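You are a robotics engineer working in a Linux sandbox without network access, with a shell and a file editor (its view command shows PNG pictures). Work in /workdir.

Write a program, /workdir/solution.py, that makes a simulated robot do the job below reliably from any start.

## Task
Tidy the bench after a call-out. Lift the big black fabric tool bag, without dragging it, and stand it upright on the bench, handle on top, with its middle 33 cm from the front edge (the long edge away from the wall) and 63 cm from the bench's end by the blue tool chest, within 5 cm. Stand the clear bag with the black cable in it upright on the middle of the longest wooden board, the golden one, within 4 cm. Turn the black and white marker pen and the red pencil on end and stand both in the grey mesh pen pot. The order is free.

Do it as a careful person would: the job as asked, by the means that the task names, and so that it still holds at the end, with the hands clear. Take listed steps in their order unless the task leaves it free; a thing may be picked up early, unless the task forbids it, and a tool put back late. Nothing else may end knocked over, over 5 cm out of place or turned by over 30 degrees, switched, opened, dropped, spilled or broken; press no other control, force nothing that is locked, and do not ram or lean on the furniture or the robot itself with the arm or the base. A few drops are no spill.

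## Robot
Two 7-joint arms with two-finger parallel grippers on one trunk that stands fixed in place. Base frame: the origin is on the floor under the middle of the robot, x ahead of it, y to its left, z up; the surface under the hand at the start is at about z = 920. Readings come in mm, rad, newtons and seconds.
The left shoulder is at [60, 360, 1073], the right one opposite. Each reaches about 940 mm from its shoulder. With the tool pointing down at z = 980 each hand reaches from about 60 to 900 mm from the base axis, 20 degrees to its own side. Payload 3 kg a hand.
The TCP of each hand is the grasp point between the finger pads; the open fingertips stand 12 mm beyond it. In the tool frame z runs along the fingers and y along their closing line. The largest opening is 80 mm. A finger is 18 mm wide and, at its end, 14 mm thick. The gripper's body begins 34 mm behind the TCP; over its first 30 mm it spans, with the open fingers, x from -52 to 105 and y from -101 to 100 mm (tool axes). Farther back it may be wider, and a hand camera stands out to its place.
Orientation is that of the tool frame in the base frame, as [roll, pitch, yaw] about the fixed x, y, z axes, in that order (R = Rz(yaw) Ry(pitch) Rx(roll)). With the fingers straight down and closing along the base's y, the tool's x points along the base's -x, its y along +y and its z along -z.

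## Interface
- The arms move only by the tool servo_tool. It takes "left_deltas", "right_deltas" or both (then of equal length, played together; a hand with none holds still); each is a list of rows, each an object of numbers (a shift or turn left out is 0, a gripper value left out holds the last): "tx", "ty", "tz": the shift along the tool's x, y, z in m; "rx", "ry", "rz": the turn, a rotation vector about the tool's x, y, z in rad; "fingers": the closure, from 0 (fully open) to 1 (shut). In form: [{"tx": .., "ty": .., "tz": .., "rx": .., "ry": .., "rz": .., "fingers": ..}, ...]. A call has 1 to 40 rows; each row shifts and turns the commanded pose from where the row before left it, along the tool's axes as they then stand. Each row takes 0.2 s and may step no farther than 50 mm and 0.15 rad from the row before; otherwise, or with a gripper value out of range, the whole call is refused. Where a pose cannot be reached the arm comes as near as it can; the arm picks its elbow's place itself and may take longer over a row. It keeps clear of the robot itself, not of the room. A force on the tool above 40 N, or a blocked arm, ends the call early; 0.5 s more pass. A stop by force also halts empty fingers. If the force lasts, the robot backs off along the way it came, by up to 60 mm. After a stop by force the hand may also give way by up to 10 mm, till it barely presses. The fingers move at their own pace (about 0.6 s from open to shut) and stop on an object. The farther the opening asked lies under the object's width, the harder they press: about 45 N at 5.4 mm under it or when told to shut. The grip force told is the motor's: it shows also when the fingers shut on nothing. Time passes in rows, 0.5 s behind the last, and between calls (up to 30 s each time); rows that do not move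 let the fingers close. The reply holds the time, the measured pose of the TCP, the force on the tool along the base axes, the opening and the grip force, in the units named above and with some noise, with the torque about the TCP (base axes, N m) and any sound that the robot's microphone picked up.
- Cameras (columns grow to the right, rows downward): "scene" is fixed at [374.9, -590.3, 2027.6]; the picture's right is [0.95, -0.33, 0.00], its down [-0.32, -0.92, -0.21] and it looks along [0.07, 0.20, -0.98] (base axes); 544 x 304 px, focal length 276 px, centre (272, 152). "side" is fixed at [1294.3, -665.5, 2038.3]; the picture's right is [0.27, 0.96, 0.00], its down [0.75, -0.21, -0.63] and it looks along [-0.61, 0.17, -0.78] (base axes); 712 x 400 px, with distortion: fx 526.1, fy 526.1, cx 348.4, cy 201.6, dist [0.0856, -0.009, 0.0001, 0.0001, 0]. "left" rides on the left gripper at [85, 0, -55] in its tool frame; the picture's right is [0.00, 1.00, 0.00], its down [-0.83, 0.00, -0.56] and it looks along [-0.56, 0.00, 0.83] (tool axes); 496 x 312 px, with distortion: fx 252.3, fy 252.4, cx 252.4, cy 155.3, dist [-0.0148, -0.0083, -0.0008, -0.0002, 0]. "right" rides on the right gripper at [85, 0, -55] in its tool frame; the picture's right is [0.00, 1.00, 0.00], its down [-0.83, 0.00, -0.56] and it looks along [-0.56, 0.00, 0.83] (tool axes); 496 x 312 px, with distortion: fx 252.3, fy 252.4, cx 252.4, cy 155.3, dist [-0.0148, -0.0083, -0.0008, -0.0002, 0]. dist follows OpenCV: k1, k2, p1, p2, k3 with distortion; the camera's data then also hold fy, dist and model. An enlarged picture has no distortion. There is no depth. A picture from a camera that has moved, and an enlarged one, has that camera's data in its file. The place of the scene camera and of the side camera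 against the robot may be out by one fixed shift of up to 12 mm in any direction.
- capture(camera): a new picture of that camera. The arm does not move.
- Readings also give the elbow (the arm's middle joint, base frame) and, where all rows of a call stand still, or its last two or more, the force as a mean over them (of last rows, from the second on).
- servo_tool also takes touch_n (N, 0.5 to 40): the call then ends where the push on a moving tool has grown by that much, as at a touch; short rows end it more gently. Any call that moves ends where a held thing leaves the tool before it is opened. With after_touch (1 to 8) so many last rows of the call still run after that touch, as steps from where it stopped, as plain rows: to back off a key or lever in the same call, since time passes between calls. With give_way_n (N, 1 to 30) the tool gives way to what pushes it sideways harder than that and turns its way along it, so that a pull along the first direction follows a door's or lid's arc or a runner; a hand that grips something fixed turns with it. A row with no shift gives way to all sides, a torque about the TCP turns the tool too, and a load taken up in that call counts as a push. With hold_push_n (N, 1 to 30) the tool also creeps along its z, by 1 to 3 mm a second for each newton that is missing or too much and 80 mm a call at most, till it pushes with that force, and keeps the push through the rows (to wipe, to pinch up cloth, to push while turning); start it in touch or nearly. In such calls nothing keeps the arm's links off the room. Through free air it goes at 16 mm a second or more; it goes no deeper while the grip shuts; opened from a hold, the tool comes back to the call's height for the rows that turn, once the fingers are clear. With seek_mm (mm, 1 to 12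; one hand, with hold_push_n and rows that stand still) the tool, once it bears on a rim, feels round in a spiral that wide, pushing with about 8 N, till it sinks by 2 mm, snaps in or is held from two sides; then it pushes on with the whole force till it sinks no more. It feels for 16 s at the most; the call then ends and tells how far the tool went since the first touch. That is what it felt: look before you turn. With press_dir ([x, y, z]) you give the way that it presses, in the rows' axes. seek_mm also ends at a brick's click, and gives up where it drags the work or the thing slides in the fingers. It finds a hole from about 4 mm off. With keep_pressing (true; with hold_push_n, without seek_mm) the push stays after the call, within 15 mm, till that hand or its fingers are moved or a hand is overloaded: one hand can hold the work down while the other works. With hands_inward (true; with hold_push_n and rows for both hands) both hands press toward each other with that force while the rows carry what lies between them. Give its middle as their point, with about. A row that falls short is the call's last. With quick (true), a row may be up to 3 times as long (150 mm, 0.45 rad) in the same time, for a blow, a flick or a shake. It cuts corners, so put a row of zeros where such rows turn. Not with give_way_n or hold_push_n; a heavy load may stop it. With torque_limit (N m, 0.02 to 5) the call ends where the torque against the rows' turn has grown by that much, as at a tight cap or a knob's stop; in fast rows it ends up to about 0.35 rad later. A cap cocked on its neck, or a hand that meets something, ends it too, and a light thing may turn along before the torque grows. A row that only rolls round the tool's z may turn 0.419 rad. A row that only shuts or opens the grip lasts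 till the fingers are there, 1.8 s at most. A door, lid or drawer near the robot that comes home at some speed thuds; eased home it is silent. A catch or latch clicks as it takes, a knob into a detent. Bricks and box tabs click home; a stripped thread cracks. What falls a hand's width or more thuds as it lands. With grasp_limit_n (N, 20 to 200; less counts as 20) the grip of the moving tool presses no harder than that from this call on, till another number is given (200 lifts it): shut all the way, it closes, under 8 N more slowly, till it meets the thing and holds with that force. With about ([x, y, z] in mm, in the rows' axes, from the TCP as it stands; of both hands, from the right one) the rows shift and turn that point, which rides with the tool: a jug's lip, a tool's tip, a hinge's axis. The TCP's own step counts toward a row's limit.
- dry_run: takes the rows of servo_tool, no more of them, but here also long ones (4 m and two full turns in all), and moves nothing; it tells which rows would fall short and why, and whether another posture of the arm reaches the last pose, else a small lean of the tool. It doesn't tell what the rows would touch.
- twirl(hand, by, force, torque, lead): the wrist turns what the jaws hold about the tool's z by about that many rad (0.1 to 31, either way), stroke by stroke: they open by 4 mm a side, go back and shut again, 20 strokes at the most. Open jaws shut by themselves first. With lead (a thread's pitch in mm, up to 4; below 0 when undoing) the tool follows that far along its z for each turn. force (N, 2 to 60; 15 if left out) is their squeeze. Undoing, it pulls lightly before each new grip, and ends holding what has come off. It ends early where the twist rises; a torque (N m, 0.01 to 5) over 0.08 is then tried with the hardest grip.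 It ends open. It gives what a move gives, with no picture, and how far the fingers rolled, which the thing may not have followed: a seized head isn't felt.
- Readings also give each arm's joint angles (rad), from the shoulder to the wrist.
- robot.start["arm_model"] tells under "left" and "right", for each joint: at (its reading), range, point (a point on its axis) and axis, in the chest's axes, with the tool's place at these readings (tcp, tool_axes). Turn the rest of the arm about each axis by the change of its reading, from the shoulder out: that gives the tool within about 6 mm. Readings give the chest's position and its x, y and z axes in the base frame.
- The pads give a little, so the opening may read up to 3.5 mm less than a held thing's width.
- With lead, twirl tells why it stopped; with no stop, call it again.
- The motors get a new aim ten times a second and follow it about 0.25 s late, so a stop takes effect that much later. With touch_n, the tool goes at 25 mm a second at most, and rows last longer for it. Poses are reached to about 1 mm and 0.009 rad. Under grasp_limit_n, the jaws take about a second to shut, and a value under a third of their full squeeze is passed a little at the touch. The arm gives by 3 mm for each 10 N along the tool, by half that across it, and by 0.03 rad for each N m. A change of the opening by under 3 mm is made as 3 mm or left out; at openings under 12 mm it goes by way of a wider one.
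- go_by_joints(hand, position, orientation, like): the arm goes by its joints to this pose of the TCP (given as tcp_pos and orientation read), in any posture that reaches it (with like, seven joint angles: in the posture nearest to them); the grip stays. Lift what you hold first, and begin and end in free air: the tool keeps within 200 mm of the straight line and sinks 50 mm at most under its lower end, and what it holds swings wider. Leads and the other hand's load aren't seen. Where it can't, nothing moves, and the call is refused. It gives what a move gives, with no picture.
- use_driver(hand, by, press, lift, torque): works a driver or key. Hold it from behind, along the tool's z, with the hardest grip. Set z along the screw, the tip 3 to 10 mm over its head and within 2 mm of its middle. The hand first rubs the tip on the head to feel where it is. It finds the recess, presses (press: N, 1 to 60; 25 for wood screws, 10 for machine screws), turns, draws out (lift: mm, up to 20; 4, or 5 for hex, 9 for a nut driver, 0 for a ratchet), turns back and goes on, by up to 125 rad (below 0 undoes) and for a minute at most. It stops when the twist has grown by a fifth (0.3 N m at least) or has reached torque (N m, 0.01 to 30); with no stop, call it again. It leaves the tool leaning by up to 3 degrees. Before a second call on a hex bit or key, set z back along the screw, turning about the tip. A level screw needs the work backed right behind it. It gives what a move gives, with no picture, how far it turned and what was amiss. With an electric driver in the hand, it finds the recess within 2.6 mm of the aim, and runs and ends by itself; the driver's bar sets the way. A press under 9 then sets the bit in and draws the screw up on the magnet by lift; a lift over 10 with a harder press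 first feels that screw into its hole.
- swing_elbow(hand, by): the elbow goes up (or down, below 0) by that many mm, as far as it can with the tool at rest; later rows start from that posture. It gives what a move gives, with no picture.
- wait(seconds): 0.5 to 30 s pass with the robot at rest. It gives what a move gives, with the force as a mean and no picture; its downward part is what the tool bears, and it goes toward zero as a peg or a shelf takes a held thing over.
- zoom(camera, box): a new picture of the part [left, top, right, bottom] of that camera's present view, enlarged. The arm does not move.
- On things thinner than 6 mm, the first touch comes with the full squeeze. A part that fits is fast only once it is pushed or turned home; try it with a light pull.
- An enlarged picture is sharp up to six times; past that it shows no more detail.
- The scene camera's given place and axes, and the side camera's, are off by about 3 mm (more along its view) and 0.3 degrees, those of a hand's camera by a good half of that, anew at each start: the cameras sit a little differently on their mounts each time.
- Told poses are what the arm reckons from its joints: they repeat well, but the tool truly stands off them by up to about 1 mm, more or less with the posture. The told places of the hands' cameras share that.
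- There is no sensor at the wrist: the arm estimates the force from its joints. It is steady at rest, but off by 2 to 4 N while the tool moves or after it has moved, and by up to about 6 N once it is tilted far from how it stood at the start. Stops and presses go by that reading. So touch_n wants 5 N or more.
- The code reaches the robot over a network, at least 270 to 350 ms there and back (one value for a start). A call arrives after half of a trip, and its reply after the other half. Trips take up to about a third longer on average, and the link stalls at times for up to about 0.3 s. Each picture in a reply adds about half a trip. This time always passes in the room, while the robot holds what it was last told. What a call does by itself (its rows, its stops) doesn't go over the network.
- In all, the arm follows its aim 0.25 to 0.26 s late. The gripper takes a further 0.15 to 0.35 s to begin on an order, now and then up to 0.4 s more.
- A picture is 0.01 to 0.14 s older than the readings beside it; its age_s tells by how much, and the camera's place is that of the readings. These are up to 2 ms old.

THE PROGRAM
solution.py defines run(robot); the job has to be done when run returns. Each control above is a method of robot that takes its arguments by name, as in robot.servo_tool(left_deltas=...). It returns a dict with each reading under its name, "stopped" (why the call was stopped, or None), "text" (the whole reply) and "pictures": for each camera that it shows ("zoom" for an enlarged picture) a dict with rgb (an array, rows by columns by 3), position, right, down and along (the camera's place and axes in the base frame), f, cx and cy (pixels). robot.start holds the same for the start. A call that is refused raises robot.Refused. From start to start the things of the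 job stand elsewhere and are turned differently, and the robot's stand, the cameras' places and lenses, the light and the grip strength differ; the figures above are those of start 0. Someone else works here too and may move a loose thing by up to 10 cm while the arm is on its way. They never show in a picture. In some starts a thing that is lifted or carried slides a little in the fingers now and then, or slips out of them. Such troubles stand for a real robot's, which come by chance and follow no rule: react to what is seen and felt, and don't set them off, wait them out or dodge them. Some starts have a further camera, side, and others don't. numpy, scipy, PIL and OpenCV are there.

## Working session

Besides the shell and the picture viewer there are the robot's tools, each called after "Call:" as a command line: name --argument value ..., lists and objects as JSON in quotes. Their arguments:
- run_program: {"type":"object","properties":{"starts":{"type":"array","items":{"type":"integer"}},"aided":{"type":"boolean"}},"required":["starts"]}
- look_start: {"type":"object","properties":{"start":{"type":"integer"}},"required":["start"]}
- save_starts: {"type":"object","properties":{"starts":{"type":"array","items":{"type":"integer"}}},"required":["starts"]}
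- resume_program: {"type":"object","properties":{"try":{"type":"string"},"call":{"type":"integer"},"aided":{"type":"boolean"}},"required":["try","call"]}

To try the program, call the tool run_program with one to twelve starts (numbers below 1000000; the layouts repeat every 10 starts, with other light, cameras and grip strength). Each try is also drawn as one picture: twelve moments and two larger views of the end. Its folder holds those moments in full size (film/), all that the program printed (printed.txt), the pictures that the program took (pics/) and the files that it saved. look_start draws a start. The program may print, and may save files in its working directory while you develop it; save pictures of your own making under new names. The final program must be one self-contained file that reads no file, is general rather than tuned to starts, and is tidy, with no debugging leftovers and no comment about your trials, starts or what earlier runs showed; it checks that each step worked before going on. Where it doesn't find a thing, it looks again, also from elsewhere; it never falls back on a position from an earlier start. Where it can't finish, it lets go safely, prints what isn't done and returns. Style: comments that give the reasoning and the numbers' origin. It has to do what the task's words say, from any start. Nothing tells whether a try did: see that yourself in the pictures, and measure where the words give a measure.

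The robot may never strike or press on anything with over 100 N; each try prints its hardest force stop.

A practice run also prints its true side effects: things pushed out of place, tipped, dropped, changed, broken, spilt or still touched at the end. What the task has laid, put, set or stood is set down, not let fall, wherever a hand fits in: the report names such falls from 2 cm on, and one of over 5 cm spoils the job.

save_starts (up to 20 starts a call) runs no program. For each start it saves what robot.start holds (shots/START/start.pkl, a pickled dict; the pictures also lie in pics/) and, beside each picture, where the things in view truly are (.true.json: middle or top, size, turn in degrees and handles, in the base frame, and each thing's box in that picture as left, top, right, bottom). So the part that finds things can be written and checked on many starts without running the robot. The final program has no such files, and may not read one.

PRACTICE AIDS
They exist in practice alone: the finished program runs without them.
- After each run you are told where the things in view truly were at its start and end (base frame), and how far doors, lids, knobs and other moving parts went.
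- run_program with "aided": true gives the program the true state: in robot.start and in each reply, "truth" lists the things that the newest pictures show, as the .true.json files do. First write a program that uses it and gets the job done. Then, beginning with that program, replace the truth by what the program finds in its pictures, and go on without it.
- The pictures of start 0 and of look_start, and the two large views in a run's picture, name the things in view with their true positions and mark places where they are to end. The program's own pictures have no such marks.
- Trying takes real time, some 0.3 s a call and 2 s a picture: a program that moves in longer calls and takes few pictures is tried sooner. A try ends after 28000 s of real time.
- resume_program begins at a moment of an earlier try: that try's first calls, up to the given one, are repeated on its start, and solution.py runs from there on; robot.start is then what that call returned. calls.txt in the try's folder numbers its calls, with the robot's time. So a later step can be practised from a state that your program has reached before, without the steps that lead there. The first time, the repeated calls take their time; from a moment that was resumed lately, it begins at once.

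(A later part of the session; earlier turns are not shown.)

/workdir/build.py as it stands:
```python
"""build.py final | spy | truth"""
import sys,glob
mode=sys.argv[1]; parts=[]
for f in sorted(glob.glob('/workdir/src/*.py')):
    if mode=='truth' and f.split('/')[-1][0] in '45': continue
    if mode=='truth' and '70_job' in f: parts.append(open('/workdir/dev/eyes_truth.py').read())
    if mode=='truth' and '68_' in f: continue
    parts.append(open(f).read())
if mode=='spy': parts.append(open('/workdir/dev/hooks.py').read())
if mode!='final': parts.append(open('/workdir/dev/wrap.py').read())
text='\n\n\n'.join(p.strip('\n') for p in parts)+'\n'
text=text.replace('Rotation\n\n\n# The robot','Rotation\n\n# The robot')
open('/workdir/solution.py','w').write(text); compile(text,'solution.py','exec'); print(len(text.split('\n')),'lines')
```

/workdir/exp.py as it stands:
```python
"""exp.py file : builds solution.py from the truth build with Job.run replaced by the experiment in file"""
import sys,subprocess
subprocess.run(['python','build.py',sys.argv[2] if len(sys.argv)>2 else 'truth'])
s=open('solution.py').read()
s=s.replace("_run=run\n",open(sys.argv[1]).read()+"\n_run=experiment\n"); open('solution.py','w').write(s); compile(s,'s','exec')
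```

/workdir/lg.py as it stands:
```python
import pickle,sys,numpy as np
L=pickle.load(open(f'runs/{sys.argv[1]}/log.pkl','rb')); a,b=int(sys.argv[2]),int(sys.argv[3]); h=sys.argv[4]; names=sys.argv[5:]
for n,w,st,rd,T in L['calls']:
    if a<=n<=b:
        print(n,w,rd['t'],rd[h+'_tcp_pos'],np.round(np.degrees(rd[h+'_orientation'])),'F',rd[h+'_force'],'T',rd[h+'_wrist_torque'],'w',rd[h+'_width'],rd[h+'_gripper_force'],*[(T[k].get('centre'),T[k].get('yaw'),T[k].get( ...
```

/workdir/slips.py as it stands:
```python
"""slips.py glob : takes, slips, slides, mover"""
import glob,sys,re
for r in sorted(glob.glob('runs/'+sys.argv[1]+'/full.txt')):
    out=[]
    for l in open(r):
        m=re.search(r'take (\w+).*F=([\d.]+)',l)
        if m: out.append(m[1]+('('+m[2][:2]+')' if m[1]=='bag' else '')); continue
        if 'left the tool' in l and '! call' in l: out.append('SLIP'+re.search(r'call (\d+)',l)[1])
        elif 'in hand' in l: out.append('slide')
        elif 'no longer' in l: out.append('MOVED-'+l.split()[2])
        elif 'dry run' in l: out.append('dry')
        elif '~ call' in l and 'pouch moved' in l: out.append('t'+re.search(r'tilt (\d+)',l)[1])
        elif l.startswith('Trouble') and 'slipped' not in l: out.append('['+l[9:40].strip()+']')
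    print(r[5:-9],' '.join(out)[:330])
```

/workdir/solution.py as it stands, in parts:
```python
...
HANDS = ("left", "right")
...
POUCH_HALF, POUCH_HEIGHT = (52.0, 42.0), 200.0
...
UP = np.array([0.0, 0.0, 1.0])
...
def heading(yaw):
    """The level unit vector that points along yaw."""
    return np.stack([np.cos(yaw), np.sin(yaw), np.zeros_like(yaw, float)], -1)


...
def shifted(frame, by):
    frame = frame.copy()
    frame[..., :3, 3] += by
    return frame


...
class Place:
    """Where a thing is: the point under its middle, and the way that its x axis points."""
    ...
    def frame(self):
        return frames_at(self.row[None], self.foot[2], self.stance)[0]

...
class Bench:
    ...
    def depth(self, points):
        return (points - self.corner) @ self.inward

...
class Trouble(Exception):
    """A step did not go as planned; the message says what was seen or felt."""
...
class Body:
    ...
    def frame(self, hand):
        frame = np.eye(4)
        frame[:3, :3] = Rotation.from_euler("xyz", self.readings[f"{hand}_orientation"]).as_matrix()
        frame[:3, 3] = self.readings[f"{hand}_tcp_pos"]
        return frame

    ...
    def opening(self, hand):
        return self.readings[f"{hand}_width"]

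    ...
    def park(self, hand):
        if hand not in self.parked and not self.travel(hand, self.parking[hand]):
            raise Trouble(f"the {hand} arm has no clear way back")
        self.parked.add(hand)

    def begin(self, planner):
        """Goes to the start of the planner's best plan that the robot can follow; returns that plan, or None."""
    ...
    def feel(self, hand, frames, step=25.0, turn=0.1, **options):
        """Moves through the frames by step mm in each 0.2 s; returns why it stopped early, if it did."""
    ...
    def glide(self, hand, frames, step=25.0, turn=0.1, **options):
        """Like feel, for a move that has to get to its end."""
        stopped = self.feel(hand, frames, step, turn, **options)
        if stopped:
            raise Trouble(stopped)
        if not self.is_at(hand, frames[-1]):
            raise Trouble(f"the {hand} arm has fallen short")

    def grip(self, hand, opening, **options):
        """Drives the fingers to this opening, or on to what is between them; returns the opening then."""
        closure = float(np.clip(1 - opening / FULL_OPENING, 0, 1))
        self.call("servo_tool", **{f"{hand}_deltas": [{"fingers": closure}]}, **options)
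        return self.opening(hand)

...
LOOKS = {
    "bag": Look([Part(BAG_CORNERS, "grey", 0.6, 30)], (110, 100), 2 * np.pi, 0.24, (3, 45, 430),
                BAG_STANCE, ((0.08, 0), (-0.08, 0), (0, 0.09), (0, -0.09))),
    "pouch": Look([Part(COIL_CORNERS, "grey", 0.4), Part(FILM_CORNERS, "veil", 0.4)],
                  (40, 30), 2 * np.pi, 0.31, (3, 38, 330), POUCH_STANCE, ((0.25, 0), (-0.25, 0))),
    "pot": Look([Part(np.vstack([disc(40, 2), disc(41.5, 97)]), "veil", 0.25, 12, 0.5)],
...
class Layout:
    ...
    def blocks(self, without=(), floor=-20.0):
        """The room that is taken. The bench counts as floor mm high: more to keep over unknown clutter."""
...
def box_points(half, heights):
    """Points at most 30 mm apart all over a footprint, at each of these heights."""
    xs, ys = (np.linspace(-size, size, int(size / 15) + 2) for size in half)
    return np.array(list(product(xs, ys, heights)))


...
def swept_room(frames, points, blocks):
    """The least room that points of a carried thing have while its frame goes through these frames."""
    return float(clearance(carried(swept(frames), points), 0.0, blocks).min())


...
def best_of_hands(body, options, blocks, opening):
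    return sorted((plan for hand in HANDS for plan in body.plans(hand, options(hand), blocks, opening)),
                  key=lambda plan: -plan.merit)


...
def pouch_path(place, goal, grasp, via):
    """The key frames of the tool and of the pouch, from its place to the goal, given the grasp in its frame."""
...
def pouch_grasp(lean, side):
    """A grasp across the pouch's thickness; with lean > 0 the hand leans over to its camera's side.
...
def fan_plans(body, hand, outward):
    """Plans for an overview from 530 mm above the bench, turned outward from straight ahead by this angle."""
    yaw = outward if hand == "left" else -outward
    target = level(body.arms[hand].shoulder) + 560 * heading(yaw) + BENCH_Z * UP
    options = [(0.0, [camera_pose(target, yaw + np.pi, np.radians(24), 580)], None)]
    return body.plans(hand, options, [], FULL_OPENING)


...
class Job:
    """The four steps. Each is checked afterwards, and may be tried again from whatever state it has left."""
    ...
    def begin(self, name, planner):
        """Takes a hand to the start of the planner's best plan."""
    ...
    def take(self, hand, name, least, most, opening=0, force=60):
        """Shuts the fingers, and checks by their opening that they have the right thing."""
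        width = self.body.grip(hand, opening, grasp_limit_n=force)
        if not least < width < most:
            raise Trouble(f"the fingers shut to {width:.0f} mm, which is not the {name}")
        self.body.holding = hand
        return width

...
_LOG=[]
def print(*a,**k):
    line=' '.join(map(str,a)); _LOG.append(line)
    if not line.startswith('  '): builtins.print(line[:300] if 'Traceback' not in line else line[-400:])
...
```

```bash
cd /workdir; python slips.py '032_*'; grep -v 'examine\|survey' runs/032_start65/full.txt | cut -c1-200 | sed -n 5,45p; echo ====;  grep -v 'examine \(bag\|board\|pot\|pouch\)' runs/032_start61/full.txt | cut -c1-200 | sed -n 12,50p
```

```text
032_start57 bag(28) [mimic drop: tilt 5] bag(28) pouch t0 SLIP130 pouch pencil marker SLIP246 marker
032_start60 bag(27) [mimic drop: tilt 0] bag(26) pouch t4 SLIP124 SLIP125 t1 pouch pencil SLIP201 pencil SLIP249 [no way to handle the pencil was] marker
032_start61 bag(28) [mimic drop: tilt 0] bag(28) pouch MOVED-pencil [no way to handle the pencil was] marker slide [no way to handle the pencil was] [no way to handle the pencil was]
032_start62 bag(36) [mimic drop: tilt 0] bag(35) pouch MOVED-pencil pencil marker
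032_start64 bag(26) [mimic drop: tilt 0] bag(27) pouch pencil marker
032_start65 bag(19) [mimic drop: tilt 0] bag(20) pouch slide [the pouch is sliding out of the] pouch t86 SLIP172 t90 [no way to handle the pouch was] pencil SLIP261 MOVED-pencil marker [no way to handle the pouch was] [the pouch is not to be seen] [the pouch is not to be seen] [the pouch is not to be seen]
032_start66 bag(40) [mimic drop: tilt 0] bag(40) pouch pencil dry [no way to handle the marker was] marker
032_start68 bag(21) [mimic drop: tilt 0] bag(22) pouch pencil marker
  ~ call 66 servo_tool: bag moved [ 46.  -2. -24.] to [587.0, 49.0, 1042.0] yaw -90.0->-90.0 tilt 0 hand dist 153 t=189.9
Trouble: mimic drop: tilt 0
  c83 begin bag left  merit 0.99 t=227
  c85 glance bag [3,-3,-1° s0.37]
  c88 take bag's handle left w=12.7 F=20.1
  c126 begin pouch right  merit 0.88 t=327
  c127 glance pouch [1,0,-1° s0.47]
  c129 glance pouch [1,1,-2° s0.50]
  c131 take pouch right w=72.4 F=20.0
  ~ call 136 pouch in hand [33.  0. 74.] -> [36.  0. 80.] w 68.6
Trouble: the pouch is sliding out of the fingers
  c160 begin pouch right  merit 0.88 t=414
  c161 glance pouch [-0,1,-1° s0.42]
  c163 glance pouch [3,1,-1° s0.41]
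  c165 take pouch right w=72.9 F=20.2
  ~ call 172 servo_tool: pouch moved [  24. -126.  -40.] to [694.0, -278.0, 991.0] yaw -68.0->1.0 tilt 86 hand dist 202 t=439.0
  ~ call 172 servo_tool: spare collet moved [ 17. -18.   1.] to [777.0, -348.0, 930.0] yaw -90.0->-113.0 tilt 35 hand dist 301 t=439.0
  ! call 172 servo_tool stopped: stopped in row 8 (right hand): the held thing left the tool; the commanded pose is now the measured one
  ~ call 173 servo_tool: pouch moved [-52.  -5. -29.] to [642.0, -283.0, 962.0] yaw 1.0->17.0 tilt 90 hand dist 235 t=440.4
  ~ call 173 servo_tool: spare collet moved [ 6. -5. -3.] to [783.0, -353.0, 927.0] yaw -113.0->-132.0 tilt 80 hand dist 308 t=440.4
Trouble: it has slipped out of the fingers
Trouble: no way to handle the pouch was found
  c247 begin pencil right 22.0 merit 0.79 t=632
  c249 glance pencil [4,-1,1° s0.81]
  c251 glance pencil [6,-1,1° s0.79]
  c253 take pencil right w=6.3 F=20.1
  c258 begin pencil right  merit 0.98 t=660
  c259 glance pot [-1,-1,0° s0.67]
  ~ call 261 servo_tool: pencil moved [  -6.    7. -156.] to [520.0, -153.0, 996.0] yaw 123.0->115.0 tilt 54 hand dist 133 t=668.4
  ! call 261 servo_tool stopped: stopped in row 18 (right hand): the held thing left the tool; the commanded pose is now the measured one
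Trouble: it has slipped out of the fingers
  c288 begin pencil right -20.0 merit 0.49 t=716
  c290 glance pencil [none]
Trouble: the pencil is no longer where it was seen
  pen_in_pot pencil s0.70 err [ 1. -2. -1.] true off 16
  c313 begin marker right 35.0 merit 0.57 t=762
  c315 glance marker [0,-2,0° s0.62]
  c317 glance marker [1,-2,-0° s0.60]
  c319 take marker right w=19.5 F=20.4
  c325 begin marker right  merit 0.73 t=795
  c326 glance pot [-2,-1,0° s0.70]
====
  c82 take bag's handle left w=11.3 F=28.3
  c118 begin pouch left  merit 0.73 t=300
  c119 glance pouch [-0,0,-1° s0.53]
  c121 glance pouch [-1,0,-1° s0.53]
  c123 take pouch left w=72.9 F=17.9
  c129 glance board [1,4,1° s0.48]
  c167 begin pencil right 22.0 merit 0.43 t=408
  c169 glance pencil [6,2,-1° s0.74]
  ~ call 170 servo_tool: pencil moved [49. 41.  0.] to [350.0, 459.0, 924.0] yaw 72.0->71.0 tilt 0 hand dist 121 t=416.3
  c171 glance pencil [6,0,-1° s0.66]
Trouble: the pencil is no longer where it was seen
  c186 examine pencil guess[-49,35,-0° s0.74] -> ok [6,-2,0° s0.72] n=1
Trouble: no way to handle the pencil was found
  c205 begin marker right 35.0 merit 0.98 t=482
  c207 glance marker [-4,2,-0° s0.66]
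  c209 glance marker [-4,2,0° s0.65]
  c211 take marker right w=19.2 F=27.9
  ~ call 212 marker in hand [31. -1. 30.] -> [28. -1. 32.] w 18.9
  c215 begin marker right  merit 0.99 t=512
  c216 glance pot [-3,-0,0° s0.72]
  c219 glance pot [0,1,0° s0.60]
  ~ call 222 servo_tool: marker moved [13.  0. -2.] to [460.0, 101.0, 990.0] yaw 20.0->8.0 tilt 71 hand dist 48 t=529.3
  pen_in_pot marker s0.59 err [-6.  0. -1.] true off 20
  pen_in_pot marker s0.29 err [-16.   3.  -6.] true off 17
  c261 examine pencil guess[6,-2,0° s0.72] -> ok [5,1,1° s0.50] n=1
Trouble: no way to handle the pencil was found
  pen_in_pot marker s0.28 err [-2.  3. -1.] true off 16
  c289 examine pencil guess[5,1,1° s0.50] -> ok [4,1,0° s0.50] n=1
Trouble: no way to handle the pencil was found
  pen_in_pot marker s0.27 err [-2.  2. -2.] true off 17
  c318 examine pencil guess[4,1,0° s0.50] -> ok [5,1,0° s0.52] n=1
undone ['pencil']
```

```bash
cd /workdir; python lg.py 032_start65 131 140 right pouch | cut -c1-210; python lg.py 032_start65 163 176 right pouch | cut -c1-210; python lg.py 032_start60 119 130 right pouch | cut -c1-210; sed -n '/SLIP/p' /dev/null; grep -A14 'call 249' runs/032_start60/full.txt | cut -c1-170; grep -A14 'call 261' runs/032_start65/full.txt | cut -c1-170
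```

```text
131 servo_tool 341.8 [632.2, -309.7, 1101.4] [180.  25.   3.] F [0.9, -0.3, -0.4] T [-0.03, 0.11, 0.04] w 72.4 20.0 ([631.0, -310.0, 1020.0], 2.0, 0, [920.0, 1120.0]) 
132 servo_tool 342.9 [632.2, -309.7, 1101.4] [180.  25.   3.] F [1.1, 0.0, -0.5] T [-0.02, 0.13, 0.02] w 72.4 20.1 ([631.0, -310.0, 1020.0], 2.0, 0, [920.0, 1120.0]) 
133 servo_tool 344.5 [634.5, -295.4, 1111.2] [180.  25.  -2.] F [1.1, 0.1, -3.0] T [0.04, 0.16, -0.05] w 72.4 19.8 ([633.0, -295.0, 1030.0], -4.0, 0, [930.0, 1130.0]) 
134 servo_tool 346.1 [638.2, -273.7, 1111.4] [180.  25. -11.] F [-1.2, 0.9, -2.6] T [0.03, -0.13, 0.09] w 72.4 20.2 ([637.0, -273.0, 1030.0], -13.0, 0, [930.0, 1131.0]) 
135 servo_tool 347.6 [640.7, -253.1, 1112.2] [180.  25. -19.] F [-0.6, -0.4, -2.2] T [0.11, -0.09, 0.07] w 72.4 20.3 ([640.0, -253.0, 1031.0], -21.0, 0, [930.0, 1131.0]) 
136 servo_tool 349.6 [644.9, -230.5, 1111.7] [-180.   25.  -28.] F [-0.7, -0.4, -2.4] T [0.15, -0.07, 0.02] w 68.6 20.0 ([644.0, -230.0, 1024.0], -29.0, 0, [924.0, 1125.0]) 
137 servo_tool 351.7 [644.6, -230.5, 1107.6] [-180.   25.  -28.] F [-1.1, -0.7, -2.7] T [0.11, -0.12, 0.07] w 68.6 19.6 ([644.0, -230.0, 1020.0], -29.0, 0, [920.0, 1120.0]) STOP
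138 servo_tool 353.1 [644.6, -230.5, 1107.5] [-180.   25.  -28.] F [-1.3, -0.4, -1.0] T [0.12, -0.15, 0.08] w 79.6 0.0 ([644.0, -229.0, 1020.0], -29.0, 0, [920.0, 1120.0]) 
139 servo_tool 355.3 [657.3, -238.0, 1138.8] [-180.   25.  -28.] F [-1.0, -2.0, -0.2] T [0.3, -0.05, -0.08] w 79.6 0.2 ([644.0, -229.0, 1020.0], -29.0, 0, [920.0, 1120.0]) 
140 servo_tool 357.2 [679.2, -248.6, 1190.1] [-180.   25.  -28.] F [0.5, -0.1, -0.7] T [0.18, 0.08, -0.01] w 79.6 0.0 ([644.0, -229.0, 1020.0], -29.0, 0, [920.0, 1120.0]) 
163 capture right 420.4 [662.6, -239.5, 1147.4] [180.  25. -27.] F [1.2, 0.1, 0.7] T [0.12, 0.06, 0.02] w 79.6 0.0 ([644.0, -229.0, 1020.0], -29.0, 0, [920.0, 1120.0]) 
164 servo_tool 426.9 [643.1, -230.1, 1100.8] [-180.   25.  -27.] F [-0.9, -0.9, 1.2] T [0.15, -0.12, -0.06] w 79.6 0.0 ([644.0, -229.0, 1020.0], -29.0, 0, [920.0, 1120.0]) 
165 servo_tool 428.3 [643.3, -229.3, 1100.9] [-180.   25.  -27.] F [-0.3, 0.7, 1.1] T [0.07, -0.15, -0.03] w 72.9 20.2 ([644.0, -230.0, 1020.0], -29.0, 0, [920.0, 1120.0]) 
166 servo_tool 429.3 [643.3, -229.4, 1100.9] [-180.   25.  -27.] F [-0.3, 0.8, 1.3] T [0.07, -0.14, -0.03] w 72.9 20.4 ([644.0, -230.0, 1020.0], -29.0, 0, [920.0, 1120.0]) 
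167 servo_tool 431.0 [647.2, -218.6, 1111.3] [180.  25. -32.] F [0.4, 0.3, -1.1] T [0.01, 0.01, -0.08] w 72.9 19.9 ([649.0, -220.0, 1031.0], -34.0, 1, [930.0, 1131.0]) 
168 servo_tool 432.4 [651.4, -201.7, 1112.2] [-180.   25.  -41.] F [0.8, -0.1, -0.4] T [0.03, -0.01, -0.03] w 72.9 20.3 ([653.0, -202.0, 1031.0], -43.0, 1, [930.0, 1132.0]) 
169 servo_tool 433.9 [655.2, -182.4, 1111.2] [180.  25. -49.] F [-1.8, -2.0, -0.2] T [0.14, -0.3, -0.17] w 72.9 20.0 ([655.0, -183.0, 1031.0], -51.0, 0, [930.0, 1131.0]) 
170 servo_tool 435.3 [660.2, -164.2, 1111.6] [-180.   25.  -57.] F [0.4, -0.8, -1.0] T [0.15, 0.03, -0.04] w 72.9 19.6 ([661.0, -165.0, 1031.0], -59.0, 1, [930.0, 1131.0]) 
171 servo_tool 436.7 [669.5, -150.9, 1112.0] [-180.   25.  -66.] F [-2.5, -1.9, -0.5] T [0.19, -0.22, -0.2] w 72.8 20.3 ([670.0, -152.0, 1031.0], -68.0, 0, [931.0, 1132.0]) 
172 servo_tool 439.0 [711.1, -132.9, 1129.9] [-180.   25.  -85.] F [-1.0, -0.5, 0.4] T [0.04, -0.17, -0.24] w 68.8 0.0 ([694.0, -278.0, 991.0], 1.0, 86, [917.0, 1065.0]) STOP
173 servo_tool 440.4 [711.0, -133.2, 1129.9] [-180.   25.  -85.] F [-1.0, -0.8, 0.4] T [0.04, -0.18, -0.25] w 56.8 0.1 ([642.0, -283.0, 962.0], 17.0, 90, [920.0, 1004.0]) 
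174 servo_tool 441.9 [711.0, -133.2, 1129.8] [-180.   25.  -85.] F [-1.1, -0.7, 0.4] T [0.02, -0.17, -0.25] w 79.8 0.2 ([642.0, -283.0, 962.0], 17.0, 90, [920.0, 1004.0]) 
175 servo_tool 444.3 [712.8, -147.5, 1161.6] [-180.   25.  -85.] F [-0.1, -0.4, 0.5] T [-0.06, 0.02, -0.17] w 79.8 0.1 ([642.0, -283.0, 962.0], 17.0, 90, [920.0, 1004.0]) 
176 servo_tool 446.2 [713.5, -170.1, 1211.2] [-180.   25.  -85.] F [1.0, -0.7, 0.4] T [0.07, 0.1, -0.07] w 79.8 0.0 ([642.0, -283.0, 962.0], 17.0, 90, [920.0, 1004.0]) 
119 servo_tool 303.9 [533.8, -597.4, 1100.0] [-180.   -0.  -64.] F [-0.7, 1.2, -0.2] T [0.03, -0.11, 0.0] w 80.0 0.0 ([534.0, -598.0, 1020.0], -64.0, 0, [920.0, 1120.0]) 
120 servo_tool 306.1 [533.9, -597.5, 1100.1] [-180.    0.  -64.] F [-0.5, 1.0, 0.7] T [-0.04, -0.17, -0.09] w 72.0 16.4 ([534.0, -598.0, 1020.0], -64.0, 0, [920.0, 1120.0]) 
121 servo_tool 307.1 [533.9, -597.5, 1100.1] [-180.    0.  -64.] F [-0.7, 1.2, 0.8] T [-0.03, -0.19, -0.09] w 72.0 16.3 ([534.0, -598.0, 1020.0], -64.0, 0, [920.0, 1120.0]) 
122 servo_tool 309.2 [548.0, -593.5, 1108.7] [180.   0. -66.] F [-0.2, 2.8, -1.5] T [-0.29, 0.17, -0.13] w 72.0 15.7 ([548.0, -594.0, 1029.0], -65.0, 0, [929.0, 1129.0]) 
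123 servo_tool 310.7 [569.6, -585.4, 1109.3] [180.  -0. -70.] F [-0.8, 2.5, -2.0] T [-0.36, 0.11, -0.23] w 72.0 16.1 ([570.0, -586.0, 1029.0], -69.0, 0, [929.0, 1130.0]) 
124 servo_tool 313.1 [608.1, -573.4, 1126.7] [180.  -0. -76.] F [-0.4, 1.8, 0.6] T [-0.23, 0.21, -0.03] w 67.8 0.0 ([597.0, -577.0, 1022.0], -73.0, 4, [919.0, 1125.0]) STOP
125 servo_tool 314.9 [608.4, -573.4, 1128.1] [180.  -0. -75.] F [-1.6, 0.3, 3.1] T [-0.08, 0.23, -0.12] w 55.0 25.5 ([601.0, -575.0, 1022.0], -74.0, 5, [919.0, 1126.0]) STOP
126 servo_tool 316.3 [608.2, -573.4, 1128.0] [180.  -0. -75.] F [-1.2, 1.0, 0.5] T [-0.09, 0.2, -0.1] w 80.0 0.1 ([594.0, -577.0, 1021.0], -74.0, 1, [920.0, 1122.0]) 
127 servo_tool 318.5 [608.3, -573.5, 1162.9] [180.  -0. -75.] F [-1.2, 1.2, -0.1] T [-0.09, -0.04, -0.26] w 80.0 0.0 ([592.0, -578.0, 1020.0], -74.0, 0, [920.0, 1120.0]) 
128 servo_tool 320.4 [608.2, -573.5, 1217.6] [180.  -0. -75.] F [-0.1, 3.1, -2.1] T [-0.27, 0.06, -0.16] w 80.0 0.0 ([592.0, -578.0, 1020.0], -74.0, 0, [920.0, 1120.0]) 
129 go_by_joints 323.3 [622.7, -525.5, 1245.2] [ 177.    1. -121.] F [-0.5, 1.9, 1.7] T [-0.23, 0.27, -0.2] w 80.0 0.3 ([592.0, -578.0, 1020.0], -74.0, 0, [920.0, 1120.0]) 
130 go_by_joints 325.5 [629.8, -472.0, 1271.6] [ 175.   -4. -166.] F [0.2, 0.5, 1.5] T [-0.19, 0.06, -0.14] w 80.0 0.1 ([592.0, -578.0, 1020.0], -74.0, 0, [920.0, 1120.0]) 
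  ~ call 249 servo_tool: pencil moved [  0. -17. -67.] to [494.0, -781.0, 996.0] yaw -74.0->-82.0 tilt 59 hand dist 81 t=582.3
  ! call 249 servo_tool stopped: stopped in row 6 (right hand): the held thing left the tool; the commanded pose is now the measured one
Trouble: it has slipped out of the fingers
  c258 examine pot guess[-7,2,0° s0.42] -> ok [-5,2,0° s0.54] n=2
  c260 examine pencil guess[-54,-8,17° s1.00] -> ok [92,20,10° s0.49] n=1
Trouble: no way to handle the pencil was found
  c264 begin marker right 35.0 merit 0.99 t=612
  c266 glance marker [2,1,0° s0.63]
  c268 glance marker [2,0,1° s0.60]
  c270 take marker right w=16.0 F=27.0
  c274 begin marker right  merit 0.99 t=640
  c275 glance pot [-4,0,0° s0.48]
  c278 glance pot [0,2,0° s0.36]
  ~ call 281 servo_tool: marker moved [ -4. -14.  -2.] to [487.0, -779.0, 990.0] yaw 120.0->96.0 tilt 71 hand dist 51 t=657.0
  c291 examine pot guess[-4,0,0° s0.48] -> ok [-5,3,0° s0.49] n=2
  pen_in_pot marker s0.51 err [-3.  5. -1.] true off 20
  ~ call 261 servo_tool: pencil moved [  -6.    7. -156.] to [520.0, -153.0, 996.0] yaw 123.0->115.0 tilt 54 hand dist 133 t=668.4
  ! call 261 servo_tool stopped: stopped in row 18 (right hand): the held thing left the tool; the commanded pose is now the measured one
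Trouble: it has slipped out of the fingers
  c271 examine pot guess[-1,-1,0° s0.67] -> ok [0,-2,0° s0.82] n=2
  c273 examine pencil guess[-36,-56,65° s1.00] -> ok [57,63,29° s0.43] n=1
  c288 begin pencil right -20.0 merit 0.49 t=716
  c290 glance pencil [none]
Trouble: the pencil is no longer where it was seen
  c299 examine pot guess[0,-2,0° s0.82] -> ok [-0,1,0° s0.71] n=2
  c301 examine pencil guess[57,63,29° s0.43] -> NO [111,174,-52° s0.03] n=0
  c305 examine pencil guess[57,63,29° s0.43] -> NO [86,192,-46° s0.03] n=0
  c309 examine pot guess[-0,1,0° s0.71] -> ok [1,1,0° s0.71] n=2
  pen_in_pot pencil s0.70 err [ 1. -2. -1.] true off 16
  c313 begin marker right 35.0 merit 0.57 t=762
  c315 glance marker [0,-2,0° s0.62]
  c317 glance marker [1,-2,-0° s0.60]
```

```bash
cd /workdir; cp -r runs/032_start61 /tmp/keep61 2>/dev/null; cat > dev/x12.py <<'E'
def experiment(robot):
    job=Job(robot); L,body=job.layout,job.body; rng=np.random.default_rng()
    globals()['print']=lambda *a:_LOG.append(' '.join(map(str,a)))
    for c in robot.start['pictures']: robot.capture(camera=c)
    for hand in HANDS: body.parking[hand]=fan_plans(body,hand,np.radians(75))[0].first
    for hand in sorted(HANDS, key=lambda hand: -abs(body.frame(hand)[1, 3])): body.park(hand)
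    for c in robot.start['pictures']: robot.capture(camera=c)
    def true(n):
        t=robot.T[n]; return Place(np.array(t['centre'][:2]+[920.]),np.radians(t['yaw']))
    b=robot.T['bench wing top']; ex=heading(np.radians(b['yaw']+90)); al=np.cross(ex,UP)
    L.bench=Bench(np.array(b['top'])-485*ex-630*al,ex,al)
    for n in LOOKS: L.places[n]=true(n)
    home=true('pouch'); opts=[]
    for side,turn,a in product((1,-1),(.3,-.3),np.radians(np.arange(0,360,45))):
        g=pouch_grasp(np.radians(LEAN),side); goal=Place(home.foot+70*heading(a),home.yaw+turn)
        if swept_room([home.frame,goal.frame],box_points(POUCH_HALF,[0]),L.blocks(without=['pouch'])[1:])<5 or L.bench.depth(goal.foot)>410: continue
        opts.append((0,pouch_path(home,goal,g,(home.foot+goal.foot)/2)[0][1:],(g,goal)))
    plan=body.begin(lambda:best_of_hands(body,lambda h:opts,L.blocks(without=['pouch'],floor=120),80.))
    if plan is None: builtins.print('no plan'); return
    h,(grasp,goal)=plan.hand,plan.detail; robot.capture(camera=h)
    A,B=(shifted(p.frame@grasp,28*UP) for p in (home,goal)); out=[]
    for k in range(COUNT):
        sq=SQ[k%len(SQ)] if isinstance(SQ,tuple) else SQ
        p=true('pouch'); p.foot[:2]+=rng.normal(0,1.5,2); hold=p.frame@grasp; near=shifted(hold,-50*hold[:3,2]); j=0
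        try:
            body.glide(h,[near],step=15); body.glide(h,[hold],step=8)
            w=job.take(h,'pouch',58,78,opening=53.5,force=20)
            if sq<3: body.grip(h,w+3.5)
            w2=body.grip(h,w-sq); F=body.readings[h+'_gripper_force']
            body.glide(h,[shifted(hold,28*UP)],step=10)
            for j in range(1,5):
                body.glide(h,[B,A],step=8,turn=0.05)
                if w2-body.opening(h)>2.5: raise Trouble('slide')
            res=''
        except Trouble as tr:
            t=robot.T['pouch']; e=(np.linalg.inv(body.frame(h)@np.linalg.inv(grasp))@np.append(t['centre'],1))[:2]
            res=f"{'slide' if 'slide' in str(tr) else 'SLIP' if 'slipped' in str(tr) else str(tr)[-25:]} j{j} t{t['tilt']} e{e[0]:.0f},{e[1]:.0f} F{F:.0f}"
        with suppress(Trouble):
            if body.holding:
                f=body.frame(h); body.feel(h,[shifted(f,(hold[2,3]-6-f[2,3])*UP)],step=3,touch_n=5)
        f=body.frame(h); body.holding=None; body.grip(h,80); body.feel(h,[shifted(f,-55*f[:3,2])],step=10)
        t=robot.T['pouch']['tilt']
        out.append(f"[q{sq} {res} >t{t}]" if res else '.')
        if t>3: break
    builtins.print(' '.join(out))
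E
cat > dev/mk12.sh <<'E'
(echo "$1"; cat dev/x12.py) > dev/_x.py; python exp.py dev/_x.py spy; sed -i "s/if 'bench wing top' in T:/if 0:/" solution.py
E
bash dev/mk12.sh "LEAN=25; COUNT=10; SQ=(1.2,4.5)"
```

```text
1971 lines
```

Call:
run_program --starts '[46,65,57,60,59,53]' --aided true

```text
start 46: the program ran to its end; ended at 136 s after 68 calls; force stops 0; side effects: cable bag tipped; picture: runs/033_start46/film.png
truly, at the start (base frame, mm): packed tool bag middle [502.0, 155.0, 1042.0], turned -94.0 degrees; bench wing top top [720.0, 380.0, 920.0], turned -90.0 degrees; bagged cable middle [597.0, -109.0, 1020.0], turned -104.0 degrees; oak sign board middle [834.0, 100.0, 929.0], turned -85.0 degrees; marker pen middle [283.0, -219.0, 929.0], turned -22.0 degrees; pen pot middle [358.0, -103.0, 969.0], turned 146.0 degrees; pencil middle [307.0, 189.0, 924.0], turned 70.0 degrees; maple plaque middle [790.0, 380.0, 929.0], turned -90.0 degrees; bench brush middle [685.0, 640.0, 959.0], turned -88.0 degrees; sponge middle [575.0, 615.0, 936.0]
truly, at the end (base frame, mm): packed tool bag middle [502.0, 155.0, 1042.0], turned -94.0 degrees; bench wing top top [720.0, 380.0, 920.0], turned -90.0 degrees; bagged cable middle [559.0, -248.0, 972.0], turned -62.0 degrees; oak sign board middle [834.0, 100.0, 929.0], turned -85.0 degrees; marker pen middle [283.0, -219.0, 929.0], turned -22.0 degrees; pen pot middle [358.0, -103.0, 969.0], turned 146.0 degrees; pencil middle [307.0, 189.0, 924.0], turned 70.0 degrees; spare collet middle [710.0, -180.0, 929.0], turned -90.0 degrees; straight router bit middle [790.0, -175.0, 955.0], turned -90.0 degrees; v groove router bit middle [820.0, -175.0, 953.0], turned -90.0 degrees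; cutter block middle [820.0, -175.0, 934.0], turned 0.0 degrees; ball nose router bit middle [850.0, -175.0, 952.0], turned -90.0 degrees
[q1.2 SLIP j3 t7 e-11,-19 F19 >t0] [q4.5 SLIP j2 t9 e-15,-19 F19 >t0] [q1.2 SLIP j4 t0 e-6,-2 F19 >t0] [q4.5 SLIP j4 t9 e-11,-18 F19 >t0] [q1.2 SLIP j2 t39 e77,9 F19 >t90]

start 65: the program ran to its end; ended at 190 s after 100 calls; force stops 0; side effects: cable bag tipped; picture: runs/033_start65/film.png
truly, at the start (base frame, mm): packed tool bag middle [541.0, 50.0, 1042.0], turned -90.0 degrees; bench wing top top [770.0, 230.0, 920.0], turned -90.0 degrees; bagged cable middle [631.0, -308.0, 1020.0], turned 2.0 degrees; oak sign board middle [840.0, -80.0, 929.0], turned -90.0 degrees; marker pen middle [358.0, -84.0, 929.0], turned 67.0 degrees; pen pot middle [526.0, -169.0, 969.0], turned 142.0 degrees; pencil middle [371.0, 242.0, 924.0], turned 179.0 degrees; sponge middle [625.0, 465.0, 936.0]; bench brush middle [735.0, 490.0, 959.0], turned -88.0 degrees; spare collet middle [760.0, -330.0, 929.0], turned -90.0 degrees
truly, at the end (base frame, mm): packed tool bag middle [541.0, 50.0, 1042.0], turned -90.0 degrees; bench wing top top [770.0, 230.0, 920.0], turned -90.0 degrees; bagged cable middle [487.0, -315.0, 972.0], turned 7.0 degrees; oak sign board middle [840.0, -80.0, 929.0], turned -90.0 degrees; marker pen middle [358.0, -84.0, 929.0], turned 67.0 degrees; pen pot middle [526.0, -169.0, 969.0], turned 142.0 degrees; pencil middle [371.0, 242.0, 924.0], turned 179.0 degrees; spare collet middle [760.0, -330.0, 929.0], turned -90.0 degrees; straight router bit middle [840.0, -325.0, 955.0], turned -90.0 degrees; v groove router bit middle [870.0, -325.0, 953.0], turned -90.0 degrees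; cutter block middle [870.0, -325.0, 934.0], turned 0.0 degrees; ball nose router bit middle [900.0, -325.0, 952.0], turned -90.0 degrees
[q1.2 SLIP j0 t0 e0,0 F3 >t0] [q4.5 slide j1 t1 e-0,-1 F20 >t0] [q1.2 SLIP j0 t0 e10,-2 F4 >t0] . [q1.2 SLIP j0 t0 e1,-2 F3 >t0] [q4.5 SLIP j0 t0 e-10,-0 F20 >t0] [q1.2 SLIP j0 t0 e-0,-0 F3 >t0] [q4.5 SLIP j2 t0 e-15,-5 F20 >t0] [q1.2 SLIP j0 t0 e0,-1 F4 >t0] [q4.5 SLIP j1 t96 e-147,-3 F20 >t90]

start 57: the program ran to its end; ended at 271 s after 125 calls; force stops 0; side effects: none; picture: runs/033_start57/film.png
truly, at the start (base frame, mm): packed tool bag middle [513.0, -290.0, 1042.0], turned -86.0 degrees; bench wing top top [670.0, -70.0, 920.0], turned -90.0 degrees; bagged cable middle [570.0, -584.0, 1020.0], turned -161.0 degrees; oak sign board middle [740.0, -380.0, 929.0], turned -90.0 degrees; marker pen middle [234.0, -655.0, 929.0], turned 7.0 degrees; pen pot middle [224.0, -559.0, 969.0], turned 155.0 degrees; pencil middle [308.0, -414.0, 924.0], turned -121.0 degrees; sponge middle [525.0, 165.0, 936.0]
truly, at the end (base frame, mm): packed tool bag middle [513.0, -290.0, 1042.0], turned -86.0 degrees; bench wing top top [670.0, -70.0, 920.0], turned -90.0 degrees; bagged cable middle [569.0, -550.0, 1020.0], turned -151.0 degrees; oak sign board middle [740.0, -380.0, 929.0], turned -90.0 degrees; marker pen middle [234.0, -655.0, 929.0], turned 7.0 degrees; pen pot middle [224.0, -559.0, 969.0], turned 155.0 degrees; pencil middle [308.0, -414.0, 924.0], turned -121.0 degrees; spare collet middle [660.0, -630.0, 929.0], turned -90.0 degrees; straight router bit middle [740.0, -625.0, 955.0], turned -90.0 degrees; v groove router bit middle [770.0, -625.0, 953.0], turned -90.0 degrees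; cutter block middle [770.0, -625.0, 934.0], turned 0.0 degrees; ball nose router bit middle [800.0, -625.0, 952.0], turned -90.0 degrees; pine offcut middle [920.0, -575.0, 947.0], turned -105.0 degrees; pine offcut middle [920.0, -575.0, 929.0], turned -70.0 degrees
[q1.2 SLIP j1 t2 e-9,-11 F19 >t0] . . [q4.5 SLIP j3 t2 e6,8 F18 >t0] [q1.2 SLIP j2 t3 e13,12 F19 >t0] [q4.5 slide j3 t0 e1,-0 F18 >t0] . [q4.5 SLIP j2 t0 e7,0 F18 >t0] . [q4.5 SLIP j2 t2 e11,10 F17 >t0]

start 60: the program ran to its end; ended at 90 s after 47 calls; force stops 0; side effects: cable bag tipped; cable bag was dropped, not set down; bagged cable was let fall 4 cm into its place; picture: runs/033_start60/film.png
truly, at the start (base frame, mm): packed tool bag middle [466.0, -315.0, 1042.0], turned -93.0 degrees; bench wing top top [670.0, -170.0, 920.0], turned -90.0 degrees; bagged cable middle [534.0, -598.0, 1020.0], turned -64.0 degrees; oak sign board middle [740.0, -480.0, 929.0], turned -90.0 degrees; marker pen middle [249.0, -724.0, 929.0], turned 84.0 degrees; pen pot middle [493.0, -765.0, 969.0], turned -50.0 degrees; pencil middle [267.0, -497.0, 924.0], turned -64.0 degrees; sponge middle [525.0, 65.0, 936.0]; bench brush middle [635.0, 90.0, 959.0], turned -88.0 degrees
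truly, at the end (base frame, mm): packed tool bag middle [466.0, -315.0, 1042.0], turned -93.0 degrees; bench wing top top [670.0, -170.0, 920.0], turned -90.0 degrees; bagged cable middle [577.0, -722.0, 972.0], turned -174.0 degrees; oak sign board middle [740.0, -480.0, 929.0], turned -90.0 degrees; marker pen middle [249.0, -724.0, 929.0], turned 84.0 degrees; pen pot middle [493.0, -765.0, 969.0], turned -50.0 degrees; pencil middle [267.0, -497.0, 924.0], turned -64.0 degrees; spare collet middle [660.0, -730.0, 929.0], turned -90.0 degrees; straight router bit middle [740.0, -725.0, 955.0], turned -90.0 degrees; v groove router bit middle [770.0, -725.0, 953.0], turned -90.0 degrees; cutter block middle [770.0, -725.0, 934.0], turned 0.0 degrees; ball nose router bit middle [800.0, -725.0, 952.0], turned -90.0 degrees
. [q4.5 SLIP j2 t1 e-1,-7 F16 >t0] [q1.2 SLIP j1 t1 e2,-0 F16 >t90]

start 59: the program ran to its end; ended at 206 s after 103 calls; force stops 0; side effects: none; picture: runs/033_start59/film.png
truly, at the start (base frame, mm): packed tool bag middle [508.0, 127.0, 1042.0], turned 87.0 degrees; bench wing top top [720.0, 280.0, 920.0], turned -90.0 degrees; bagged cable middle [607.0, -282.0, 1020.0], turned 119.0 degrees; oak sign board middle [778.0, -40.0, 929.0], turned -101.0 degrees; marker pen middle [275.0, -254.0, 929.0], turned 134.0 degrees; pen pot middle [414.0, -148.0, 969.0], turned 116.0 degrees; pencil middle [276.0, -6.0, 924.0], turned -58.0 degrees
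truly, at the end (base frame, mm): packed tool bag middle [508.0, 127.0, 1042.0], turned 87.0 degrees; bench wing top top [720.0, 280.0, 920.0], turned -90.0 degrees; bagged cable middle [606.0, -281.0, 1020.0], turned 119.0 degrees; oak sign board middle [778.0, -40.0, 929.0], turned -101.0 degrees; marker pen middle [275.0, -254.0, 929.0], turned 134.0 degrees; pen pot middle [414.0, -148.0, 969.0], turned 116.0 degrees; pencil middle [276.0, -6.0, 924.0], turned -58.0 degrees; spare collet middle [710.0, -280.0, 929.0], turned -90.0 degrees; straight router bit middle [790.0, -275.0, 955.0], turned -90.0 degrees; v groove router bit middle [820.0, -275.0, 953.0], turned -90.0 degrees; cutter block middle [820.0, -275.0, 934.0], turned 0.0 degrees; ball nose router bit middle [850.0, -275.0, 952.0], turned -90.0 degrees; pine offcut middle [970.0, -225.0, 947.0], turned -105.0 degrees; pine offcut middle [970.0, -225.0, 929.0], turned -70.0 degrees; laptop lock cable middle [961.0, -395.0, 924.0]
truly, parts that move: letter c key slides from 0 (shut) to 2 (open) mm: -0 at the start, -0 to -0 on the way, -0 at the end
[q1.2 SLIP j0 t0 e-3,-0 F3 >t0] [q4.5 SLIP j4 t0 e0,-0 F21 >t0] [q1.2 SLIP j0 t0 e1,-2 F5 >t0] [q4.5 slide j1 t0 e-1,-0 F21 >t0] [q1.2 SLIP j0 t0 e-2,0 F4 >t0] [q4.5 slide j1 t0 e0,0 F21 >t0] [q1.2 SLIP j0 t0 e1,-0 F4 >t0] [q4.5 SLIP j0 t0 e15,-1 F21 >t0] [q1.2 SLIP j0 t0 e0,-0 F4 >t0] .

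start 53: the program ran to its end; ended at 48 s after 28 calls; force stops 0; side effects: cable bag tipped; picture: runs/033_start53/film.png
truly, at the start (base frame, mm): packed tool bag middle [633.0, 506.0, 1042.0], turned 179.0 degrees; bench wing top top [820.0, 680.0, 920.0], turned -90.0 degrees; bagged cable middle [700.0, 294.0, 1020.0], turned 179.0 degrees; oak sign board middle [890.0, 370.0, 929.0], turned -90.0 degrees; marker pen middle [379.0, 126.0, 929.0], turned -143.0 degrees; pen pot middle [503.0, 193.0, 969.0], turned -90.0 degrees; pencil middle [365.0, 440.0, 924.0], turned 67.0 degrees
truly, at the end (base frame, mm): packed tool bag middle [633.0, 506.0, 1042.0], turned 179.0 degrees; bench wing top top [820.0, 680.0, 920.0], turned -90.0 degrees; bagged cable middle [520.0, 277.0, 972.0], turned 24.0 degrees; oak sign board middle [890.0, 370.0, 929.0], turned -90.0 degrees; marker pen middle [379.0, 126.0, 929.0], turned -143.0 degrees; pen pot middle [503.0, 190.0, 969.0], turned -90.0 degrees; pencil middle [365.0, 440.0, 924.0], turned 67.0 degrees; spare collet middle [810.0, 120.0, 929.0], turned -90.0 degrees; straight router bit middle [890.0, 125.0, 955.0], turned -90.0 degrees; v groove router bit middle [920.0, 125.0, 953.0], turned -90.0 degrees; cutter block middle [920.0, 125.0, 934.0], turned 0.0 degrees; ball nose router bit middle [950.0, 125.0, 952.0], turned -90.0 degrees
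[q1.2 SLIP j4 t0 e0,1 F21 >t90]
```

```bash
cd /workdir; python lg.py 033_start60 40 47 right pouch | cut -c1-200; python lg.py 033_start53 22 28 left pouch | cut -c1-200;  python lg.py 033_start46 62 68 left pouch | cut -c1-200; python lg.py 033_start65 94 100 right pouch | cut -c1-200
```

```text
40 servo_tool 76.5 [526.8, -602.1, 1101.5] [180.  25. 119.] F [0.1, 0.9, 2.1] T [0.1, 0.15, -0.01] w 80.0 0.0 ([526.0, -600.0, 1020.0], -61.0, 0, [920.0, 1120.0]) 
41 servo_tool 78.5 [526.6, -602.2, 1101.7] [180.  25. 119.] F [0.0, 0.8, 2.2] T [0.11, 0.13, -0.01] w 72.0 16.2 ([526.0, -600.0, 1020.0], -61.0, 0, [920.0, 1120.0]) 
42 servo_tool 80.0 [526.7, -602.2, 1101.7] [180.  25. 119.] F [0.2, 1.1, 2.2] T [0.1, 0.16, -0.02] w 75.2 0.1 ([526.0, -600.0, 1020.0], -61.0, 0, [920.0, 1120.0]) 
43 servo_tool 82.0 [526.7, -602.2, 1101.6] [180.  25. 119.] F [-0.2, 0.8, 2.0] T [0.1, 0.09, 0.01] w 72.0 16.2 ([526.0, -600.0, 1020.0], -61.0, 0, [920.0, 1120.0]) 
44 servo_tool 83.4 [527.7, -601.5, 1129.6] [180.  25. 119.] F [-1.3, 0.9, -0.4] T [0.16, -0.06, 0.04] w 72.0 16.4 ([527.0, -600.0, 1048.0], -61.0, 0, [948.0, 1148.0]) 
45 servo_tool 85.9 [474.2, -600.3, 1129.2] [-180.   25.  131.] F [-1.6, -0.1, -1.1] T [0.09, 0.0, 0.15] w 70.7 11.8 ([473.0, -600.0, 1045.0], -49.0, 1, [944.0, 1146.0]) STOP
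46 servo_tool 87.3 [474.4, -600.2, 1129.8] [-180.   25.  131.] F [-1.8, 0.7, 0.9] T [0.12, -0.06, 0.1] w 80.0 0.0 ([579.0, -718.0, 1001.0], 132.0, 95, [941.0, 1061.0]) 
47 servo_tool 89.4 [459.0, -582.1, 1178.2] [-180.   25.  131.] F [-1.1, 0.2, -0.2] T [0.12, 0.0, 0.14] w 80.0 0.1 ([577.0, -722.0, 972.0], -174.0, 90, [920.0, 1024.0]) 
22 servo_tool 28.9 [702.2, 296.4, 1129.9] [-180.   25.  179.] F [-1.6, 0.5, -3.2] T [-0.24, -0.38, -0.26] w 73.0 20.7 ([699.0, 296.0, 1049.0], 179.0, 0, [949.0, 1149.0]) 
23 servo_tool 33.5 [703.1, 294.2, 1129.3] [180.  25. 179.] F [-2.5, 0.1, -2.2] T [-0.12, -0.31, 0.04] w 73.0 20.5 ([700.0, 294.0, 1048.0], 180.0, 0, [948.0, 1149.0]) 
24 servo_tool 38.0 [703.3, 294.3, 1129.6] [180.  25. 179.] F [-2.1, 0.7, -2.4] T [-0.23, -0.35, 0.01] w 73.0 20.0 ([701.0, 294.0, 1049.0], 179.0, 0, [948.0, 1149.0]) 
25 servo_tool 42.5 [703.7, 293.6, 1129.8] [-180.   25.  179.] F [-1.7, 0.6, -2.9] T [-0.21, -0.39, -0.06] w 73.0 20.0 ([700.0, 293.0, 1049.0], 179.0, 0, [948.0, 1149.0]) 
26 servo_tool 44.2 [674.4, 294.1, 1129.2] [-180.   25. -174.] F [-0.5, 1.8, -1.1] T [-0.25, -0.08, 0.02] w 71.0 32.6 ([671.0, 293.0, 1046.0], -174.0, 0, [945.0, 1146.0]) STOP
27 servo_tool 45.8 [674.1, 294.0, 1129.7] [-180.   25. -174.] F [-0.4, 0.8, 0.6] T [-0.08, -0.11, 0.08] w 79.9 0.2 ([597.0, 285.0, 1029.0], -173.0, 39, [919.0, 1139.0]) 
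28 servo_tool 47.9 [651.4, 291.9, 1178.4] [-180.   25. -174.] F [-0.1, 1.3, 0.3] T [-0.31, -0.14, 0.04] w 79.9 0.0 ([520.0, 277.0, 972.0], 24.0, 90, [920.0, 1024.0]) 
62 servo_tool 124.1 [162.8, 744.6, 1380.5] [-180.  -10. -105.] F [1.9, -0.2, -2.0] T [-0.01, 0.34, -0.02] w 79.9 0.1 ([555.0, -84.0, 1020.0], -94.0, 0, [920.0, 1120.0]) 
63 servo_tool 125.3 [162.8, 744.6, 1380.5] [-180.  -10. -105.] F [1.8, -0.2, -1.9] T [-0.05, 0.32, 0.0] w 79.9 0.0 ([556.0, -84.0, 1020.0], -94.0, 0, [920.0, 1120.0]) 
64 servo_tool 126.8 [162.9, 744.6, 1380.5] [-180.  -10. -105.] F [1.7, -0.1, -1.5] T [-0.03, 0.24, 0.01] w 79.9 0.0 ([556.0, -83.0, 1049.0], -94.0, 0, [949.0, 1149.0]) 
65 servo_tool 130.3 [162.9, 744.6, 1380.4] [-180.  -10. -105.] F [1.9, 0.1, -0.9] T [0.0, 0.3, -0.06] w 79.9 0.1 ([599.0, -107.0, 1049.0], -104.0, 0, [948.0, 1149.0]) 
66 servo_tool 132.6 [162.7, 744.5, 1380.5] [-180.  -10. -105.] F [1.6, -0.2, -0.3] T [0.05, 0.28, -0.09] w 79.9 0.0 ([572.0, -158.0, 1029.0], -98.0, 39, [919.0, 1139.0]) STOP
67 servo_tool 134.1 [162.8, 744.5, 1380.5] [-180.  -10. -105.] F [1.5, -0.1, -0.3] T [0.04, 0.25, -0.11] w 79.9 0.1 ([572.0, -158.0, 1029.0], -98.0, 39, [919.0, 1139.0]) 
68 servo_tool 136.3 [163.0, 744.6, 1380.4] [-180.  -10. -105.] F [1.8, -0.4, -0.5] T [0.1, 0.14, -0.07] w 79.9 0.0 ([559.0, -248.0, 972.0], -62.0, 90, [920.0, 1024.0]) 
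94 servo_tool 179.0 [639.0, -291.5, 1101.8] [ 180.   25. -172.] F [0.6, -2.7, 1.9] T [0.03, -0.06, -0.03] w 80.0 0.0 ([638.0, -293.0, 1020.0], 8.0, 0, [920.0, 1120.0]) 
95 servo_tool 180.2 [639.0, -291.7, 1102.8] [ 180.   25. -172.] F [1.3, -2.7, 3.5] T [0.02, -0.01, -0.05] w 71.5 20.0 ([638.0, -292.0, 1020.0], 9.0, 0, [920.0, 1120.0]) 
96 servo_tool 181.2 [639.0, -291.7, 1102.8] [ 180.   25. -172.] F [1.5, -2.8, 4.0] T [0.03, -0.01, -0.06] w 71.5 19.5 ([638.0, -292.0, 1020.0], 8.0, 0, [920.0, 1120.0]) 
97 servo_tool 182.7 [639.2, -292.7, 1129.5] [-180.   25. -172.] F [-1.1, -2.4, -0.6] T [0.07, -0.17, -0.13] w 71.6 19.8 ([638.0, -294.0, 1047.0], 8.0, 1, [946.0, 1147.0]) 
98 servo_tool 186.8 [634.2, -307.1, 1128.9] [-180.   25. -178.] F [-0.2, -2.7, 1.3] T [0.21, 0.0, -0.07] w 65.5 0.0 ([484.0, -316.0, 990.0], -173.0, 96, [928.0, 1052.0]) STOP
99 servo_tool 188.2 [634.2, -307.3, 1129.2] [ 180.   25. -178.] F [-0.1, -3.0, 1.7] T [0.2, 0.0, -0.06] w 79.5 0.1 ([487.0, -315.0, 972.0], 7.0, 90, [920.0, 1024.0]) 
100 servo_tool 190.2 [611.3, -308.2, 1178.2] [ 180.   25. -178.] F [0.9, -2.4, 1.8] T [0.26, 0.04, -0.09] w 79.5 0.0 ([487.0, -315.0, 972.0], 7.0, 90, [920.0, 1024.0]) 
```

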